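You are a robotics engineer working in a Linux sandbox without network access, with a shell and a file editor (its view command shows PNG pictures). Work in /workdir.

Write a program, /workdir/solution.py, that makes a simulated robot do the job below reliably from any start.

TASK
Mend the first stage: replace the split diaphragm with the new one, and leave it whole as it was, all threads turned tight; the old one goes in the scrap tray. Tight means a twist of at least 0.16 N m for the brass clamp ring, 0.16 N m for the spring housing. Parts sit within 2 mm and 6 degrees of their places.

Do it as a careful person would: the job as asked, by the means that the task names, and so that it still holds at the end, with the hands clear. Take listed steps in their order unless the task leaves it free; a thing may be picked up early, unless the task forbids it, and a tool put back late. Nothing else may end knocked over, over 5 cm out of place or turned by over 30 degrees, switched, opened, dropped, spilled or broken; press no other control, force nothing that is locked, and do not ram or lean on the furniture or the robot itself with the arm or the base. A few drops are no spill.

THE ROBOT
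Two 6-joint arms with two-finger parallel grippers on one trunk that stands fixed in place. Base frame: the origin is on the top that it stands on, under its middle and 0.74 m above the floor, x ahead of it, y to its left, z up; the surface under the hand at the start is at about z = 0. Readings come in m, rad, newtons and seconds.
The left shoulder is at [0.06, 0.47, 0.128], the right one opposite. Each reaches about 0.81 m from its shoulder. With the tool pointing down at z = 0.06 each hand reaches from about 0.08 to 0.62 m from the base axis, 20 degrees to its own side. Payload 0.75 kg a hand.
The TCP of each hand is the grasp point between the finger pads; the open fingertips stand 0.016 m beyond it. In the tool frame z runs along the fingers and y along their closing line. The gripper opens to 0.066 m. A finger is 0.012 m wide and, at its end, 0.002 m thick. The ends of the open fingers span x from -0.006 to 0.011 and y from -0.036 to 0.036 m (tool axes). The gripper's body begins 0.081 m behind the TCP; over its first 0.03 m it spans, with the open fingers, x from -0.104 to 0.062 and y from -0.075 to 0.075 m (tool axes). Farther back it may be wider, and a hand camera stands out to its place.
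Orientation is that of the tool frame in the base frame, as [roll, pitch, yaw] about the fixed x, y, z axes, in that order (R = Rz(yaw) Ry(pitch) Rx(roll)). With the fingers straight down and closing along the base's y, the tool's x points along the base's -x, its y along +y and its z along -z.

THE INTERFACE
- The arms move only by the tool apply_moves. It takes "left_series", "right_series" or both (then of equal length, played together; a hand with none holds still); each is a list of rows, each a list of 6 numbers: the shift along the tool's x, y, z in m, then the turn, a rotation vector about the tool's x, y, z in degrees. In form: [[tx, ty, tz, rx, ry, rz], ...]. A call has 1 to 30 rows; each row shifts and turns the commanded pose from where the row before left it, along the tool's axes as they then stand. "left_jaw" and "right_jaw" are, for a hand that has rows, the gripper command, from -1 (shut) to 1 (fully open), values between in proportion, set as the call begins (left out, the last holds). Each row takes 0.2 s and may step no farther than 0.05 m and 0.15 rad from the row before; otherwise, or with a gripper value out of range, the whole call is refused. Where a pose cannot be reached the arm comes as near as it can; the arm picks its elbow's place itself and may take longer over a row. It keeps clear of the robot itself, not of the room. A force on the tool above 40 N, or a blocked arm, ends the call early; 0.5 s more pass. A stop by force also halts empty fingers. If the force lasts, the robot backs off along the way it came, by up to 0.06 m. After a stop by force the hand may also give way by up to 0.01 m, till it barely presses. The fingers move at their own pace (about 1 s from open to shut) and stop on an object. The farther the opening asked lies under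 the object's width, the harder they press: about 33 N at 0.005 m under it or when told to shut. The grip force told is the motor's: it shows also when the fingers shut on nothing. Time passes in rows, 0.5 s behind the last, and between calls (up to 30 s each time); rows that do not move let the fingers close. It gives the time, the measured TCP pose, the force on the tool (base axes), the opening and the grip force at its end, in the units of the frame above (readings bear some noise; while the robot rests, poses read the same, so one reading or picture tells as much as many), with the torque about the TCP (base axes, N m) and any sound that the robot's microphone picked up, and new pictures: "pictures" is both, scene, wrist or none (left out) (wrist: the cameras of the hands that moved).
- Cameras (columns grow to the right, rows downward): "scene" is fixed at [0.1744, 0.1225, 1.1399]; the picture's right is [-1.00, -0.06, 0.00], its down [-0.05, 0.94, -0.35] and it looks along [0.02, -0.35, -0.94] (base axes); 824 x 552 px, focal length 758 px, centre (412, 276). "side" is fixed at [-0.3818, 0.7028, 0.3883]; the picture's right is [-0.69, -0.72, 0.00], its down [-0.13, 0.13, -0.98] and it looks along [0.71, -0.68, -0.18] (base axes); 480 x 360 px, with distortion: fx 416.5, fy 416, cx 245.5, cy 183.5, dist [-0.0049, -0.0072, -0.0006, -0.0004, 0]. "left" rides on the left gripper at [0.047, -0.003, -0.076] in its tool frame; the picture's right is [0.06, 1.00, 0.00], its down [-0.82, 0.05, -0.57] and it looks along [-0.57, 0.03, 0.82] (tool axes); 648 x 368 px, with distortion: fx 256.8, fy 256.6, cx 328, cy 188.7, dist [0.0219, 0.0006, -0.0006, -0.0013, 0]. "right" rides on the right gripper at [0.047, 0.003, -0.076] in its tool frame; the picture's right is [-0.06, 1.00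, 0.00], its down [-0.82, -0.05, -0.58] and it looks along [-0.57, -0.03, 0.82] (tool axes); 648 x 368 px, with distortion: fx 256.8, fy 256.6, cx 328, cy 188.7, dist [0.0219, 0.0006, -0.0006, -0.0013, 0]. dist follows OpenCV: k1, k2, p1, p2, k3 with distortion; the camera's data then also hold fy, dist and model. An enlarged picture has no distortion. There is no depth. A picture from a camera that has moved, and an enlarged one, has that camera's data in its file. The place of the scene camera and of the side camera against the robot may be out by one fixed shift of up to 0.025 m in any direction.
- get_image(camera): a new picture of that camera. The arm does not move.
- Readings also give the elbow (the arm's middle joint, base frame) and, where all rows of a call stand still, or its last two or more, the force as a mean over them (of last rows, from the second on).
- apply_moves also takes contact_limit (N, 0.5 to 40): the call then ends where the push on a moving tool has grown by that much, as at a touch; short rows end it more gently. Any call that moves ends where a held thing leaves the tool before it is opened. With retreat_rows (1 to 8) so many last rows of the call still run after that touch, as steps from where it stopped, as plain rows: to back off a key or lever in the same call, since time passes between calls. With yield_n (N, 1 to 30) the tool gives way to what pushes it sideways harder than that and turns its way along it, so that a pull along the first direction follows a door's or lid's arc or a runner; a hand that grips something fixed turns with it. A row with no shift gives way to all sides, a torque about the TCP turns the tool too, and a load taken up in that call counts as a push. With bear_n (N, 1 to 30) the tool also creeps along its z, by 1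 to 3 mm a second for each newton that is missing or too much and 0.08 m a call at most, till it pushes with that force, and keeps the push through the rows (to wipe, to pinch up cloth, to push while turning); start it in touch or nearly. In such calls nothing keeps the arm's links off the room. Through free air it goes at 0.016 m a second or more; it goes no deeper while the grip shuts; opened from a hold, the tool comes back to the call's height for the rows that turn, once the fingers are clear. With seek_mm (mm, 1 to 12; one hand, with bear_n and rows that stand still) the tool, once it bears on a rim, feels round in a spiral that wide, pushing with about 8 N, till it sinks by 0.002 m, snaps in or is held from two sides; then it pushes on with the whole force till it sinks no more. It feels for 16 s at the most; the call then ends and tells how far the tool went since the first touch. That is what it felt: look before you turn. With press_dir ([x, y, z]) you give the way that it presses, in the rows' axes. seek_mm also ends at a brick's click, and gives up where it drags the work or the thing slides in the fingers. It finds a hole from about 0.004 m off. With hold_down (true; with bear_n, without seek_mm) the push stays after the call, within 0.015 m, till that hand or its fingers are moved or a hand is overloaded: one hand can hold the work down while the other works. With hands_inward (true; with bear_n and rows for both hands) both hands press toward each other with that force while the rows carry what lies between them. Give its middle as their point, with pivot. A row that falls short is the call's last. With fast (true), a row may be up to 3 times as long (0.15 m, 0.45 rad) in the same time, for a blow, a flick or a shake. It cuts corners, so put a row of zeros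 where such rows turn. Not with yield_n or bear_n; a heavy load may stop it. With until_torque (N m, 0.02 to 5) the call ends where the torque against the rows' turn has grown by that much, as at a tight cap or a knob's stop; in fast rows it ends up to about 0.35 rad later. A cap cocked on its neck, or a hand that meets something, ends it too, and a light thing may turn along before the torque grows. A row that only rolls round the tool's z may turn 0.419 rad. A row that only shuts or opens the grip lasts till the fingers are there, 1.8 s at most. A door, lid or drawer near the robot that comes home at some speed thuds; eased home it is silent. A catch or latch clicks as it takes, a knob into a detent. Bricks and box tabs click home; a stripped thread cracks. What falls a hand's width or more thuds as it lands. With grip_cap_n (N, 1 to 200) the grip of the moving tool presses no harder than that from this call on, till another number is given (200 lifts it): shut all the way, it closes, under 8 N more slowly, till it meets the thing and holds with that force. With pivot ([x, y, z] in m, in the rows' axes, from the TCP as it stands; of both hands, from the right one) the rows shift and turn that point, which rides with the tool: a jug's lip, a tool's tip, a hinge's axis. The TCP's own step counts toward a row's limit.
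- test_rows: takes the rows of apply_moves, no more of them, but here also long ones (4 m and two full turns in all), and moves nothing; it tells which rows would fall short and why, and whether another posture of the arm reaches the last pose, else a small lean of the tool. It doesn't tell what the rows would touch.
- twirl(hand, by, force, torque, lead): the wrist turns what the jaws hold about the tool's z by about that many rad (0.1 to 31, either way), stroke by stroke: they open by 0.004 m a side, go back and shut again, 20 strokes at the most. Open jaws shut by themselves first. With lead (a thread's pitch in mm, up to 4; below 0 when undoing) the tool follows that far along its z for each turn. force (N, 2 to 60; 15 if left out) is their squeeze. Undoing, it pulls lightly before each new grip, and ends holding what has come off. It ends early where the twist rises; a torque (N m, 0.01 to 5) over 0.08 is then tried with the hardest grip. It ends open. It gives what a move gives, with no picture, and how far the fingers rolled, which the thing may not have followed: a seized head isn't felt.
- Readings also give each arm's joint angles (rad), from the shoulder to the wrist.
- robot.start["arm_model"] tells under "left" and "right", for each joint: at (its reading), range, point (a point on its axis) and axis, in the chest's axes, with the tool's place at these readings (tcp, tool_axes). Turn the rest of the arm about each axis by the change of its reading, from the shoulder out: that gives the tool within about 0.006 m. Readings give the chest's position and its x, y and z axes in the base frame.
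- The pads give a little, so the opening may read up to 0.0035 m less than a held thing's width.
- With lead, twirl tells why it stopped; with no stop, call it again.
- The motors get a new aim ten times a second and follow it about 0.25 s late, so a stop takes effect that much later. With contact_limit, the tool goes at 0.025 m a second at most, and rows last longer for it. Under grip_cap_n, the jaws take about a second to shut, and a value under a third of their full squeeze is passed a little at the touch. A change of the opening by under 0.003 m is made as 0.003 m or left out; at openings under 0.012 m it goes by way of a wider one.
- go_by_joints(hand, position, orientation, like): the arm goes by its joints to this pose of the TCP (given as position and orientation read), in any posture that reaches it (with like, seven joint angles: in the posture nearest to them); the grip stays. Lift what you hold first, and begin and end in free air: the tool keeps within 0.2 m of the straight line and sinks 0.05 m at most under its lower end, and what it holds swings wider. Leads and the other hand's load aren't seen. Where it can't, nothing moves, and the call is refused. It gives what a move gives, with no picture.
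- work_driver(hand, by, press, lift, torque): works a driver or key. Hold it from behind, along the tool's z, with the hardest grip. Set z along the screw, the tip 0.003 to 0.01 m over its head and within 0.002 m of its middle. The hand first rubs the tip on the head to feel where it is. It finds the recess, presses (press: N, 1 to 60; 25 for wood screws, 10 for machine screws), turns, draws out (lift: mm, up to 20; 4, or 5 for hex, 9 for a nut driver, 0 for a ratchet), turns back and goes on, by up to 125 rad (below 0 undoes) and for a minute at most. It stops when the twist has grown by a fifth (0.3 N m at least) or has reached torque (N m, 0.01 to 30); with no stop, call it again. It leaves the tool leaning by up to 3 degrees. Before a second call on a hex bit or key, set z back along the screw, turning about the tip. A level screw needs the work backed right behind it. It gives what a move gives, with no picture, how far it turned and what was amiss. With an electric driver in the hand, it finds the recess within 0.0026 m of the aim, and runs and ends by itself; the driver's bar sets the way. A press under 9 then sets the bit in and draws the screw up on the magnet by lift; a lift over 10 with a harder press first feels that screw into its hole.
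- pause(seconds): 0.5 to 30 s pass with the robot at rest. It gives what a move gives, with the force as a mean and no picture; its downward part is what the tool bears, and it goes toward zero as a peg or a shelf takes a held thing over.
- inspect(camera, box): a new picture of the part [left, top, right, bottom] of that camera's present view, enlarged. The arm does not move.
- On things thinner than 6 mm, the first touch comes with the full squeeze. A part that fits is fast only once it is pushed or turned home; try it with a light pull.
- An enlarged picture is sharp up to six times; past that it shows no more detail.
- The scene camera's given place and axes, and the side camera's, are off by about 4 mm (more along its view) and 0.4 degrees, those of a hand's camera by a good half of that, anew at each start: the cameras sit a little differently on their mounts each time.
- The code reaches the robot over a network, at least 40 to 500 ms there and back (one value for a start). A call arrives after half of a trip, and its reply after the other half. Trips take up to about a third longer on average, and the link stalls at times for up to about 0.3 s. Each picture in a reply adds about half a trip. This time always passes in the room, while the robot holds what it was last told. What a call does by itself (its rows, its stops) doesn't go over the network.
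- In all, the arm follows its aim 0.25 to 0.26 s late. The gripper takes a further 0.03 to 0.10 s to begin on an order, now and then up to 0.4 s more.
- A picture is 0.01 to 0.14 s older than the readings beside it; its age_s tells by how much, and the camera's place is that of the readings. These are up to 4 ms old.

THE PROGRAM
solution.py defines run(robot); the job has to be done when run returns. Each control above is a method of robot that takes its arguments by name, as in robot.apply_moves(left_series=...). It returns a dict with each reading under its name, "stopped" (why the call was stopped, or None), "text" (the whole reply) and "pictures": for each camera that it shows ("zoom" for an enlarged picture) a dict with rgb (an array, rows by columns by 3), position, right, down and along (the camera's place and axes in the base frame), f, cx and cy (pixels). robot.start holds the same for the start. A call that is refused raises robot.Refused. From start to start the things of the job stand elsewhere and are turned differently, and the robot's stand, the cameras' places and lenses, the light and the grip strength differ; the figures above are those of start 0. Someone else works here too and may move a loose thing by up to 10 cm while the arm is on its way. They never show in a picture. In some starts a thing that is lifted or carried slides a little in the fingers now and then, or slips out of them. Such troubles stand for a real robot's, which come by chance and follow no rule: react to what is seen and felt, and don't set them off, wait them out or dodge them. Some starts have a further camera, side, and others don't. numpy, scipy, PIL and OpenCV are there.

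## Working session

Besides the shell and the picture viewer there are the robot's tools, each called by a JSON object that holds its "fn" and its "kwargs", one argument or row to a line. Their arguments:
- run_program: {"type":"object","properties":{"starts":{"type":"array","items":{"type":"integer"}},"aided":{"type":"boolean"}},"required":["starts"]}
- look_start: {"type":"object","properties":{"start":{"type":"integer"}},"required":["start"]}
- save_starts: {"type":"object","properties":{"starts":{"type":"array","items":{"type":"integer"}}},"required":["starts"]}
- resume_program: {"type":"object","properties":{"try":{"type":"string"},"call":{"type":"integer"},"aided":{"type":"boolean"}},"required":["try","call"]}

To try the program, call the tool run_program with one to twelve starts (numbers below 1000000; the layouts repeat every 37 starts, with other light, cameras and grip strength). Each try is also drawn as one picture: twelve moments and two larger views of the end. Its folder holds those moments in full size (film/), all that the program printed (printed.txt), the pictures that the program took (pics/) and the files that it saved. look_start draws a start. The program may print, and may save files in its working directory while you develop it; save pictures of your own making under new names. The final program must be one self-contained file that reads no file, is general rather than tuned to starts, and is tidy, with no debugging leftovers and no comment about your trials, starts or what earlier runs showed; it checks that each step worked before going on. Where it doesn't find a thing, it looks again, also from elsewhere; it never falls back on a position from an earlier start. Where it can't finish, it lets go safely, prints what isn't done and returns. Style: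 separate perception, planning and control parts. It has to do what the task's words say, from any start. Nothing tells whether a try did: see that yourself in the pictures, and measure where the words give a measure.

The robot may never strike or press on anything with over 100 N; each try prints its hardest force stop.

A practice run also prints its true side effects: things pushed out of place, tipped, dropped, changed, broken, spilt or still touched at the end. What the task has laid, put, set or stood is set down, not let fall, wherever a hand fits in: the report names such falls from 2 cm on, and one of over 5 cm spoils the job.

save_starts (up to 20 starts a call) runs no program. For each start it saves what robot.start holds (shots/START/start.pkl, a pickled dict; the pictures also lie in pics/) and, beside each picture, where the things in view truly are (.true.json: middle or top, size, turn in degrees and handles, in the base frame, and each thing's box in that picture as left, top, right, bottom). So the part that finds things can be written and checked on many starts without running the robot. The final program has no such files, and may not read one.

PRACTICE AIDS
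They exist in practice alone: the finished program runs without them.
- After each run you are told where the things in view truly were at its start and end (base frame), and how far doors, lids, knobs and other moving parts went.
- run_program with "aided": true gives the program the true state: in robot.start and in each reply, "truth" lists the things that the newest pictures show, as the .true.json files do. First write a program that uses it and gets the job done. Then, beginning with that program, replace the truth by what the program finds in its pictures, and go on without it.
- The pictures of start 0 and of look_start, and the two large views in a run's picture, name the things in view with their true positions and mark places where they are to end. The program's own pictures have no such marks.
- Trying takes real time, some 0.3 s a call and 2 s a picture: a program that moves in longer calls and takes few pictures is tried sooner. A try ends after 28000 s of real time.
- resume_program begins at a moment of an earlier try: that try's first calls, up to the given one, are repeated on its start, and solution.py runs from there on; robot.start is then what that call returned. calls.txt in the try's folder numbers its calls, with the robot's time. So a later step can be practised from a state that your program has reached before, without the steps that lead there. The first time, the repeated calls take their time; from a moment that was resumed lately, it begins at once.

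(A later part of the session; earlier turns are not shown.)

{"fn": "run_program", "kwargs": {
  "starts": [0,1,3,4,6,7,11,12,13,16],
  "aided": true
}}

```text
start 0: the program ran to its end; ended at 210 s after 142 calls; force stops 0; side effects: none; picture: runs/029_start0/film.png
truly, at the start (base frame, m): first stage body middle [0.273, -0.318, 0.045], turned -115.0 degrees; new diaphragm middle [0.281, -0.492, 0.023], turned -112.0 degrees; spring housing middle [0.273, -0.318, 0.108], turned -115.0 degrees; reducer scrap top [0.303, -0.118, 0.004], turned -102.0 degrees; orange towel middle [0.248, 0.31, 0.019], its own corners [[0.218, 0.262, 0.003], [0.162, 0.346, 0.003], [0.197, 0.359, 0.04], [0.371, 0.225, 0.003]], 36% lying open; first stage leaflet middle [0.485, -0.27, 0.133], turned -87.0 degrees; new part board middle [0.278, -0.49, 0.009], turned -112.0 degrees
truly, at the end (base frame, m): first stage body middle [0.273, -0.318, 0.045], turned -115.0 degrees; new diaphragm middle [0.281, -0.492, 0.023], turned -112.0 degrees; white thrust ring middle [0.273, -0.318, 0.092], turned -115.0 degrees; black spring pad middle [0.273, -0.318, 0.103], turned -115.0 degrees; main spring middle [0.273, -0.318, 0.116], turned -115.0 degrees; red spring guide middle [0.273, -0.318, 0.131], turned -115.0 degrees; brass clamp ring middle [0.273, -0.318, 0.091], turned -115.0 degrees; spring housing middle [0.129, -0.048, 0.023], turned -68.0 degrees; reducer scrap top [0.303, -0.118, 0.004], turned -102.0 degrees; new part board middle [0.278, -0.49, 0.009], turned -112.0 degrees; teal swim shirt middle [0.287, -0.829, 0.032], its own corners (two of the hem, then the upper outer ends) [[0.366, -0.825, 0.001], [0.294, -0.833, 0.001], [0.238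, -0.731, 0.001], [0.342, -0.906, 0.001]], the middle of its top edge [0.203, -0.807, 0.005], 21% lying open; orange towel middle [0.248, 0.31, 0.019], its own corners [[0.218, 0.262, 0.003], [0.162, 0.346, 0.003], [0.197, 0.359, 0.04], [0.371, 0.225, 0.003]], 36% lying open; first stage leaflet middle [0.485, -0.27, 0.133], turned -87.0 degrees

start 1: the program ran to its end; ended at 135 s after 94 calls; force stops 0; side effects: none; picture: runs/029_start1/film.png
truly, at the start (base frame, m): first stage body middle [0.291, -0.348, 0.045], turned -81.0 degrees; new diaphragm middle [0.314, -0.532, 0.023], turned -89.0 degrees; spring housing middle [0.291, -0.348, 0.108], turned -81.0 degrees; reducer scrap top [0.319, -0.114, 0.004], turned -79.0 degrees; first stage leaflet middle [0.508, -0.288, 0.133], turned -93.0 degrees; orange towel middle [0.247, 0.31, 0.019], its own corners [[0.218, 0.262, 0.003], [0.162, 0.346, 0.003], [0.197, 0.359, 0.04], [0.371, 0.226, 0.003]], 36% lying open; scrap tray middle [0.319, -0.114, 0.011], turned -79.0 degrees; new part board middle [0.31, -0.532, 0.009], turned -89.0 degrees
truly, at the end (base frame, m): first stage body middle [0.291, -0.348, 0.045], turned -81.0 degrees; new diaphragm middle [0.314, -0.532, 0.023], turned -89.0 degrees; white thrust ring middle [0.291, -0.348, 0.092], turned -81.0 degrees; black spring pad middle [0.291, -0.348, 0.103], turned -81.0 degrees; main spring middle [0.291, -0.348, 0.116], turned -81.0 degrees; red spring guide middle [0.291, -0.348, 0.131], turned -81.0 degrees; brass clamp ring middle [0.291, -0.348, 0.091], turned -81.0 degrees; spring housing middle [0.273, -0.235, 0.023], turned -8.0 degrees; reducer scrap top [0.357, -0.114, 0.004], turned -81.0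 degrees; scrap tray middle [0.357, -0.114, 0.011], turned -81.0 degrees; first stage leaflet middle [0.508, -0.288, 0.133], turned -93.0 degrees; new part board middle [0.31, -0.532, 0.009], turned -89.0 degrees; orange towel middle [0.247, 0.31, 0.019], its own corners [[0.218, 0.262, 0.003], [0.162, 0.346, 0.003], [0.197, 0.359, 0.04], [0.371, 0.226, 0.003]], 36% lying open

start 3: the program ran to its end; ended at 265 s after 399 calls; force stops 0; side effects: none; picture: runs/029_start3/film.png
truly, at the start (base frame, m): first stage body middle [0.285, -0.335, 0.045], turned -83.0 degrees; new diaphragm middle [0.308, -0.487, 0.023], turned -81.0 degrees; spring housing middle [0.285, -0.335, 0.108], turned -83.0 degrees; reducer scrap top [0.309, -0.126, 0.004], turned -87.0 degrees; first stage leaflet middle [0.506, -0.318, 0.133], turned -85.0 degrees; orange towel middle [0.247, 0.31, 0.019], its own corners [[0.218, 0.262, 0.003], [0.162, 0.346, 0.003], [0.197, 0.359, 0.04], [0.371, 0.226, 0.003]], 36% lying open; new part board middle [0.304, -0.487, 0.009], turned -81.0 degrees; scrap tray middle [0.309, -0.126, 0.011], turned -87.0 degrees
truly, at the end (base frame, m): first stage body middle [0.284, -0.335, 0.045], turned -82.0 degrees; new diaphragm middle [0.308, -0.487, 0.023], turned -81.0 degrees; white thrust ring middle [0.284, -0.335, 0.092], turned -82.0 degrees; black spring pad middle [0.284, -0.335, 0.103], turned -82.0 degrees; main spring middle [0.284, -0.335, 0.116], turned -82.0 degrees; red spring guide middle [0.284, -0.335, 0.131], turned -82.0 degrees; brass clamp ring middle [0.284, -0.335, 0.091], turned -82.0 degrees; spring housing middle [0.123, -0.267, 0.036], turned -42.0 degrees; reducer scrap top [0.309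, -0.126, 0.004], turned -87.0 degrees; scrap tray middle [0.309, -0.126, 0.011], turned -87.0 degrees; first stage leaflet middle [0.506, -0.318, 0.133], turned -85.0 degrees; orange towel middle [0.247, 0.31, 0.019], its own corners [[0.218, 0.262, 0.003], [0.162, 0.346, 0.003], [0.197, 0.359, 0.04], [0.371, 0.226, 0.003]], 36% lying open; new part board middle [0.304, -0.487, 0.009], turned -81.0 degrees

start 4: the program ran to its end; ended at 145 s after 95 calls; force stops 0; side effects: none; picture: runs/029_start4/film.png
truly, at the start (base frame, m): first stage body middle [0.268, -0.306, 0.045], turned -88.0 degrees; new diaphragm middle [0.317, -0.534, 0.023], turned -112.0 degrees; spring housing middle [0.268, -0.306, 0.108], turned -88.0 degrees; reducer scrap top [0.315, -0.132, 0.004], turned -84.0 degrees; first stage leaflet middle [0.512, -0.342, 0.133], turned -83.0 degrees; orange towel middle [0.247, 0.31, 0.019], its own corners [[0.218, 0.262, 0.003], [0.162, 0.346, 0.003], [0.197, 0.359, 0.04], [0.371, 0.226, 0.003]], 36% lying open; new part board middle [0.313, -0.533, 0.009], turned -112.0 degrees; scrap tray middle [0.315, -0.132, 0.011], turned -84.0 degrees
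truly, at the end (base frame, m): first stage body middle [0.267, -0.306, 0.045], turned -87.0 degrees; new diaphragm middle [0.317, -0.534, 0.023], turned -112.0 degrees; white thrust ring middle [0.267, -0.306, 0.092], turned -87.0 degrees; black spring pad middle [0.267, -0.306, 0.103], turned -87.0 degrees; main spring middle [0.267, -0.306, 0.116], turned -87.0 degrees; red spring guide middle [0.267, -0.306, 0.131], turned -87.0 degrees; brass clamp ring middle [0.267, -0.306, 0.091], turned -87.0 degrees; spring housing middle [0.116, -0.24, 0.036], turned -171.0 degrees; reducer scrap top [0.315, -0.132, 0.004], turned -84.0 degrees; scrap tray middle [0.315, -0.132, 0.011], turned -84.0 degrees; orange towel middle [0.247, 0.31, 0.019], its own corners [[0.218, 0.262, 0.003], [0.162, 0.346, 0.003], [0.197, 0.359, 0.04], [0.371, 0.226, 0.003]], 36% lying open; new part board middle [0.313, -0.533, 0.009], turned -112.0 degrees; first stage leaflet middle [0.512, -0.342, 0.133], turned -83.0 degrees

start 6: the program ran to its end; ended at 259 s after 145 calls; force stops 0; side effects: none; picture: runs/029_start6/film.png
truly, at the start (base frame, m): first stage body middle [0.278, -0.3, 0.045], turned -110.0 degrees; new diaphragm middle [0.309, -0.493, 0.023], turned -101.0 degrees; spring housing middle [0.278, -0.3, 0.108], turned -110.0 degrees; reducer scrap top [0.303, -0.123, 0.004], turned -87.0 degrees; first stage leaflet middle [0.502, -0.268, 0.133], turned -95.0 degrees; orange towel middle [0.248, 0.31, 0.019], its own corners [[0.218, 0.262, 0.003], [0.162, 0.346, 0.003], [0.197, 0.359, 0.04], [0.371, 0.225, 0.003]], 36% lying open; new part board middle [0.305, -0.492, 0.009], turned -101.0 degrees; scrap tray middle [0.303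, -0.123, 0.011], turned -87.0 degrees
truly, at the end (base frame, m): first stage body middle [0.278, -0.3, 0.045], turned -110.0 degrees; new diaphragm middle [0.309, -0.493, 0.023], turned -101.0 degrees; white thrust ring middle [0.278, -0.3, 0.092], turned -110.0 degrees; black spring pad middle [0.278, -0.3, 0.103], turned -110.0 degrees; main spring middle [0.278, -0.3, 0.116], turned -110.0 degrees; red spring guide middle [0.278, -0.3, 0.131], turned -110.0 degrees; brass clamp ring middle [0.278, -0.3, 0.091], turned -110.0 degrees; spring housing middle [0.198, -0.052, 0.036], turned 162.0 degrees; reducer scrap top [0.303, -0.123, 0.004], turned -87.0 degrees; new part board middle [0.305, -0.492, 0.009], turned -101.0 degrees; orange towel middle [0.248, 0.31, 0.019], its own corners [[0.218, 0.262, 0.003], [0.162, 0.346, 0.003], [0.197, 0.359, 0.04], [0.371, 0.225, 0.003]], 36% lying open; teal swim shirt middle [0.287, -0.829, 0.032], its own corners (two of the hem, then the upper outer ends) [[0.366, -0.825, 0.001], [0.294, -0.833, 0.001], [0.238, -0.731, 0.001], [0.342, -0.906, 0.001]], the middle of its top edge [0.203, -0.807, 0.005], 21% lying open; first stage leaflet middle [0.502, -0.268, 0.133], turned -95.0 degrees

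start 7: the program ran to its end; ended at 245 s after 140 calls; force stops 0; side effects: none; picture: runs/029_start7/film.png
truly, at the start (base frame, m): first stage body middle [0.273, -0.298, 0.045], turned -99.0 degrees; new diaphragm middle [0.295, -0.514, 0.023], turned -59.0 degrees; spring housing middle [0.273, -0.298, 0.108], turned -99.0 degrees; reducer scrap top [0.31, -0.14, 0.004], turned -90.0 degrees; first stage leaflet middle [0.483, -0.297, 0.133], turned -95.0 degrees; scrap tray middle [0.31, -0.14, 0.011], turned -90.0 degrees; orange towel middle [0.248, 0.31, 0.019], its own corners [[0.218, 0.262, 0.003], [0.162, 0.346, 0.003], [0.197, 0.359, 0.04], [0.371, 0.225, 0.003]], 36% lying open; new part board middle [0.292, -0.516, 0.009], turned -59.0 degrees
truly, at the end (base frame, m): first stage body middle [0.273, -0.298, 0.045], turned -99.0 degrees; new diaphragm middle [0.295, -0.514, 0.023], turned -59.0 degrees; black spring pad middle [0.273, -0.298, 0.103], turned -99.0 degrees; main spring middle [0.273, -0.298, 0.116], turned -99.0 degrees; red spring guide middle [0.273, -0.298, 0.131], turned -99.0 degrees; brass clamp ring middle [0.273, -0.298, 0.091], turned -99.0 degrees; spring housing middle [0.221, -0.067, 0.036], turned 180.0 degrees; reducer scrap top [0.31, -0.14, 0.004], turned -90.0 degrees; new part board middle [0.292, -0.516, 0.009], turned -59.0 degrees; teal swim shirt middle [0.287, -0.829, 0.032], its own corners (two of the hem, then the upper outer ends) [[0.366, -0.825, 0.001], [0.294, -0.833, 0.001], [0.238, -0.731, 0.001], [0.342, -0.906, 0.001]], the middle of its top edge [0.203, -0.807, 0.005], 21% lying open; orange towel middle [0.248, 0.31, 0.019], its own corners [[0.218, 0.262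, 0.003], [0.162, 0.346, 0.003], [0.197, 0.359, 0.04], [0.371, 0.225, 0.003]], 36% lying open; first stage leaflet middle [0.483, -0.297, 0.133], turned -95.0 degrees

start 11: the program ran to its end; ended at 231 s after 127 calls; force stops 0; side effects: none; picture: runs/029_start11/film.png
truly, at the start (base frame, m): first stage body middle [0.265, -0.334, 0.045], turned -99.0 degrees; new diaphragm middle [0.295, -0.504, 0.023], turned -87.0 degrees; spring housing middle [0.265, -0.334, 0.108], turned -99.0 degrees; reducer scrap top [0.304, -0.104, 0.004], turned -90.0 degrees; first stage leaflet middle [0.479, -0.359, 0.133], turned -88.0 degrees; orange towel middle [0.247, 0.31, 0.019], its own corners [[0.218, 0.262, 0.003], [0.162, 0.346, 0.003], [0.197, 0.359, 0.04], [0.371, 0.226, 0.003]], 36% lying open; new part board middle [0.291, -0.504, 0.009], turned -87.0 degrees
truly, at the end (base frame, m): first stage body middle [0.265, -0.334, 0.045], turned -99.0 degrees; new diaphragm middle [0.295, -0.504, 0.023], turned -87.0 degrees; main spring middle [0.265, -0.334, 0.116], turned -99.0 degrees; red spring guide middle [0.265, -0.334, 0.131], turned -99.0 degrees; brass clamp ring middle [0.265, -0.334, 0.091], turned -99.0 degrees; spring housing middle [0.118, -0.268, 0.036], turned -180.0 degrees; reducer scrap top [0.304, -0.104, 0.004], turned -90.0 degrees; scrap tray middle [0.304, -0.104, 0.011], turned -90.0 degrees; new part board middle [0.291, -0.504, 0.009], turned -87.0 degrees; orange towel middle [0.247, 0.31, 0.019], its own corners [[0.218, 0.262, 0.003], [0.162, 0.346, 0.003], [0.197, 0.359, 0.04], [0.371, 0.226, 0.003]], 36% lying open; first stage leaflet middle [0.479, -0.359, 0.133], turned -88.0 degrees

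start 12: the program ran to its end; ended at 160 s after 86 calls; force stops 0; side effects: none; picture: runs/029_start12/film.png
truly, at the start (base frame, m): first stage body middle [0.271, -0.309, 0.045], turned -69.0 degrees; new diaphragm middle [0.304, -0.534, 0.023], turned -108.0 degrees; spring housing middle [0.271, -0.309, 0.108], turned -69.0 degrees; reducer scrap top [0.306, -0.128, 0.004], turned -91.0 degrees; orange towel middle [0.247, 0.31, 0.019], its own corners [[0.218, 0.262, 0.003], [0.162, 0.346, 0.003], [0.197, 0.359, 0.04], [0.371, 0.226, 0.003]], 36% lying open; first stage leaflet middle [0.48, -0.306, 0.133], turned -89.0 degrees; new part board middle [0.3, -0.532, 0.009], turned -108.0 degrees; scrap tray middle [0.306, -0.128, 0.011], turned -91.0 degrees
truly, at the end (base frame, m): first stage body middle [0.271, -0.309, 0.045], turned -69.0 degrees; new diaphragm middle [0.304, -0.534, 0.023], turned -108.0 degrees; black spring pad middle [0.271, -0.309, 0.103], turned -69.0 degrees; main spring middle [0.271, -0.309, 0.116], turned -69.0 degrees; red spring guide middle [0.271, -0.309, 0.131], turned -69.0 degrees; brass clamp ring middle [0.271, -0.309, 0.091], turned -69.0 degrees; spring housing middle [0.206, -0.377, 0.023], turned -162.0 degrees; reducer scrap top [0.306, -0.128, 0.004], turned -91.0 degrees; new part board middle [0.3, -0.532, 0.009], turned -108.0 degrees; first stage leaflet middle [0.48, -0.306, 0.133], turned -89.0 degrees; scrap tray middle [0.306, -0.128, 0.011], turned -91.0 degrees; orange towel middle [0.247, 0.31, 0.019], its own corners [[0.218, 0.262, 0.003], [0.162, 0.346, 0.003], [0.197, 0.359, 0.04], [0.371, 0.226, 0.003]], 36% lying open

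start 13: the program ran to its end; ended at 223 s after 141 calls; force stops 0; side effects: none; picture: runs/029_start13/film.png
truly, at the start (base frame, m): first stage body middle [0.269, -0.35, 0.045], turned -92.0 degrees; new diaphragm middle [0.268, -0.508, 0.023], turned -81.0 degrees; spring housing middle [0.269, -0.35, 0.108], turned -92.0 degrees; reducer scrap top [0.307, -0.1, 0.004], turned -86.0 degrees; first stage leaflet middle [0.479, -0.38, 0.133], turned -93.0 degrees; new part board middle [0.264, -0.508, 0.009], turned -81.0 degrees; orange towel middle [0.247, 0.31, 0.019], its own corners [[0.218, 0.262, 0.003], [0.162, 0.346, 0.003], [0.197, 0.359, 0.04], [0.371, 0.226, 0.003]], 36% lying open; scrap tray middle [0.307, -0.1, 0.011], turned -86.0 degrees
truly, at the end (base frame, m): first stage body middle [0.269, -0.35, 0.045], turned -92.0 degrees; new diaphragm middle [0.268, -0.508, 0.023], turned -81.0 degrees; white thrust ring middle [0.269, -0.35, 0.092], turned -92.0 degrees; black spring pad middle [0.269, -0.35, 0.103], turned -92.0 degrees; main spring middle [0.269, -0.35, 0.116], turned -92.0 degrees; red spring guide middle [0.269, -0.35, 0.131], turned -92.0 degrees; brass clamp ring middle [0.269, -0.35, 0.091], turned -92.0 degrees; spring housing middle [0.111, -0.285, 0.036], turned 174.0 degrees; reducer scrap top [0.307, -0.1, 0.004], turned -86.0 degrees; new part board middle [0.264, -0.508, 0.009], turned -81.0 degrees; orange towel middle [0.247, 0.31, 0.019], its own corners [[0.218, 0.262, 0.003], [0.162, 0.346, 0.003], [0.197, 0.359, 0.04], [0.371, 0.226, 0.003]], 36% lying open; teal swim shirt middle [0.287, -0.829, 0.032], its own corners (two of the hem, then the upper outer ends) [[0.366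, -0.824, 0.001], [0.294, -0.833, 0.001], [0.238, -0.731, 0.001], [0.342, -0.906, 0.001]], the middle of its top edge [0.203, -0.807, 0.005], 21% lying open; first stage leaflet middle [0.479, -0.38, 0.133], turned -93.0 degrees

start 16: the program ran to its end; ended at 260 s after 138 calls; force stops 0; side effects: none; picture: runs/029_start16/film.png
truly, at the start (base frame, m): first stage body middle [0.28, -0.314, 0.045], turned -106.0 degrees; new diaphragm middle [0.281, -0.512, 0.023], turned -100.0 degrees; spring housing middle [0.28, -0.314, 0.108], turned -106.0 degrees; reducer scrap top [0.301, -0.146, 0.004], turned -84.0 degrees; first stage leaflet middle [0.493, -0.325, 0.133], turned -97.0 degrees; orange towel middle [0.247, 0.31, 0.019], its own corners [[0.218, 0.262, 0.003], [0.162, 0.346, 0.003], [0.197, 0.359, 0.04], [0.371, 0.226, 0.003]], 36% lying open; new part board middle [0.277, -0.511, 0.009], turned -100.0 degrees; scrap tray middle [0.301, -0.146, 0.011], turned -84.0 degrees
truly, at the end (base frame, m): first stage body middle [0.279, -0.313, 0.045], turned -105.0 degrees; new diaphragm middle [0.281, -0.512, 0.023], turned -100.0 degrees; main spring middle [0.279, -0.313, 0.116], turned -105.0 degrees; red spring guide middle [0.279, -0.313, 0.131], turned -105.0 degrees; brass clamp ring middle [0.279, -0.313, 0.091], turned -105.0 degrees; spring housing middle [0.189, -0.098, 0.036], turned 154.0 degrees; reducer scrap top [0.301, -0.146, 0.004], turned -84.0 degrees; scrap tray middle [0.301, -0.146, 0.011], turned -84.0 degrees; orange towel middle [0.247, 0.31, 0.019], its own corners [[0.218, 0.262, 0.003], [0.162, 0.346, 0.003], [0.197, 0.359, 0.04], [0.371, 0.226, 0.003]], 36% lying open; first stage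 leaflet middle [0.493, -0.325, 0.133], turned -97.0 degrees; new part board middle [0.277, -0.511, 0.009], turned -100.0 degrees
```

```bash
cd /workdir && for d in runs/029_*; do echo "$d $(grep '>> drop\|>> hand\|^Trouble\|Error' $d/out.txt | sed 's/>> //; s/drop //' | tr '\n' ' ' | cut -c1-400)"; done; grep ">> y" runs/029_start3/out.txt; grep -h '!!' runs/029*/out.txt; tail -22 runs/029_start4/out.txt | grep -v "^  File\|^    " | cut -c1-170
```

```text
runs/029_start0 0 85 [180. -71.] ([0.183, -0.075, 0.036], 0) 1 101 [179. -73.] ([0.181, -0.078, 0.036], 0) 2 122 [178. -74.] ([0.181, -0.077, 0.036], 0) 3 138 [177. -73.] ([0.129, -0.048, 0.023], 105) 
runs/029_start1 0 82 [ 200. -101.] ([0.273, -0.235, 0.023], 104) hand 86 1.5707963267948966 hand 90 3.0707963267948966 hand 94 0.07079632679489656 
runs/029_start11 0 85 [ 121. -275.] ([0.118, -0.273, 0.036], 0) 1 100 [ 120. -275.] ([0.117, -0.272, 0.036], 0) 2 115 [ 120. -272.] ([0.117, -0.269, 0.036], 0) 
runs/029_start12 0 80 [ 122. -259.] ([0.206, -0.377, 0.023], 105) hand 84 0.5320564594623514 
runs/029_start13 0 80 [ 141. -283.] ([0.125, -0.275, 0.036], 0) 1 95 [ 139. -283.] ([0.122, -0.28, 0.036], 0) 2 110 [ 136. -289.] ([0.124, -0.283, 0.036], 0) 3 124 [ 138. -291.] ([0.121, -0.285, 0.036], 0) 4 140 [ 135. -292.] ([0.111, -0.285, 0.036], 0) 
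runs/029_start16 0 81 [209. -82.] ([0.196, -0.083, 0.036], 0) 1 96 [207. -84.] ([0.194, -0.086, 0.036], 0) 2 111 [205. -87.] ([0.192, -0.091, 0.036], 0) 3 126 [203. -91.] ([0.191, -0.093, 0.036], 0) 
runs/029_start3 0 83 [ 151. -262.] ([0.144, -0.26, 0.036], 0) 1 99 [ 151. -261.] ([0.126, -0.27, 0.036], 0) 2 114 [ 133. -268.] ([0.124, -0.268, 0.036], 0) 3 130 [ 131. -268.] ([0.124, -0.267, 0.036], 0) 4 145 [ 130. -267.] ([0.123, -0.267, 0.036], 0) 
runs/029_start4 0 83 [ 122. -247.] ([0.118, -0.241, 0.036], 0) 
runs/029_start6 0 80 [208. -46.] ([0.207, -0.046, 0.036], 0) 1 97 [204. -48.] ([0.205, -0.047, 0.036], 0) 2 113 [203. -50.] ([0.204, -0.049, 0.036], 0) 3 128 [202. -50.] ([0.2, -0.05, 0.036], 0) 4 144 [198. -49.] ([0.198, -0.052, 0.036], 0) 
runs/029_start7 0 79 [221. -61.] ([0.217, -0.065, 0.036], 0) 1 94 [224. -61.] ([0.222, -0.07, 0.036], 0) 2 109 [230. -68.] ([0.221, -0.066, 0.036], 0) 3 124 [228. -63.] ([0.221, -0.066, 0.036], 0) 4 139 [230. -61.] ([0.221, -0.067, 0.036], 0) 
>> y=0.12 .... .... .... .... .... .... ....
>> y=0.06 .... .... .... .... .... R<.> R<.>
>> y=0.00 .... .... .... .... .... R<.> R<.>
>> y=-0.06 .... .... .... .... R<.> R<.> R<.>
>> y=-0.12 .... .... .... .... R<.> R<.> R<.>
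>> y=-0.18 .... .... .... R<.> R<.> R<.> R<.>
>> y=-0.24 .... .... .... R<.> R<.> R<.> R<.>
>> y=-0.30 .... .... R<.> R<.> R<.> R<.> R<.>
>> y=-0.36 .... .... .... .... R... R... R<.>
>> y=-0.42 .... .... .... .... .... R... R.L.
!! #78 MOVED scrap tray [0.319, -0.114, 0.011] -79.0 -> [0.357, -0.114, 0.011] -81.0
#91 pick.grip.relax t=140 tips=[ 121.  -246.2   16.8] tilt=[ 0. -0.] j6=0.04 F=[2, 0, 1] Tz=-0.03 w=47.5 
#92 pick.lift t=142 p=[ 120.6 -245.9   13.7] tilt=[0.1 0. ] j6=0.03 F=[1, 2, -10] Tz=0.03 w=47.5 
#93 travel t=143 p=[ 117.9 -246.2   58.6] tilt=[ 0.3 -0.1] j6=0.04 F=[0, 1, -8] Tz=0.01 w=47.5 
#94 travel t=145 p=[ 114.5 -239.3  142.4] tilt=[0.2 0.1] j6=0.05 F=[1, 1, -5] Tz=0.0 w=49.3 right hand out of reach, approached as far as the arm can: row 4 (row 4: the a
Traceback (most recent call last):
<run_path>.Trouble: the arm stopped: out of reach
== mark 94 failed stage 1
[{'name': 'new diaphragm', 'centre': [0.317, -0.534, 0.023], 'size': [0.026, 0.026, 0.013], 'yaw': -112.0, 'tilt': 0, 'foot_top_z': [0.017, 0.03]}, {'name': 'white thrust
```

```bash
cd /workdir && ls && wc -l src/*.py && cat mk.sh
```

```text
a1.py
a2.py
a3.py
a4.py
dev2.py
devlib.py
drift.py
e1.py
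e10.py
e11.py
e2.py
e20.py
e21.py
e22.py
e23.py
e24.py
e25.py
e26.py
e3.py
e4.py
e5.py
e6.py
e7.py
e8.py
e9.py
ev.py
fails.sh
fin.py
fitstat.py
hy.py
ins.py
lag.py
last.sh
mk.sh
mont.py
o.sh
off.py
pics
plot.py
runs
shapes0.py
shots
solution.py
src
src_v1
src_v2
src_v3
start0
sub.py
t1.py
t10.py
t11.py
t12.py
t13.py
t14.py
t15.py
t16.py
t17.py
t18.py
t19.py
t2.py
t20.py
t3.py
t4.py
t5.py
t6.py
t7.py
t8.py
t9.py
vis.py
   98 src/a_geo.py
  479 src/b_see.py
  168 src/c_plan.py
  311 src/d_ctl.py
  458 src/e_job.py
  101 src/z_dev.py
 1615 total
#!/bin/bash
# mk.sh eNN.py [runs/xxx/state_NNN.pkl]
cat src/[a-e]_*.py src/z_dev.py $1 > solution.py
if [ -n "$2" ]; then python3 -c "
import base64,zlib,sys
print('STATE=%r'%base64.b64encode(zlib.compress(open('$2','rb').read())).decode())" >> solution.py; fi
python3 -c "import ast;ast.parse(open('solution.py').read())"
```

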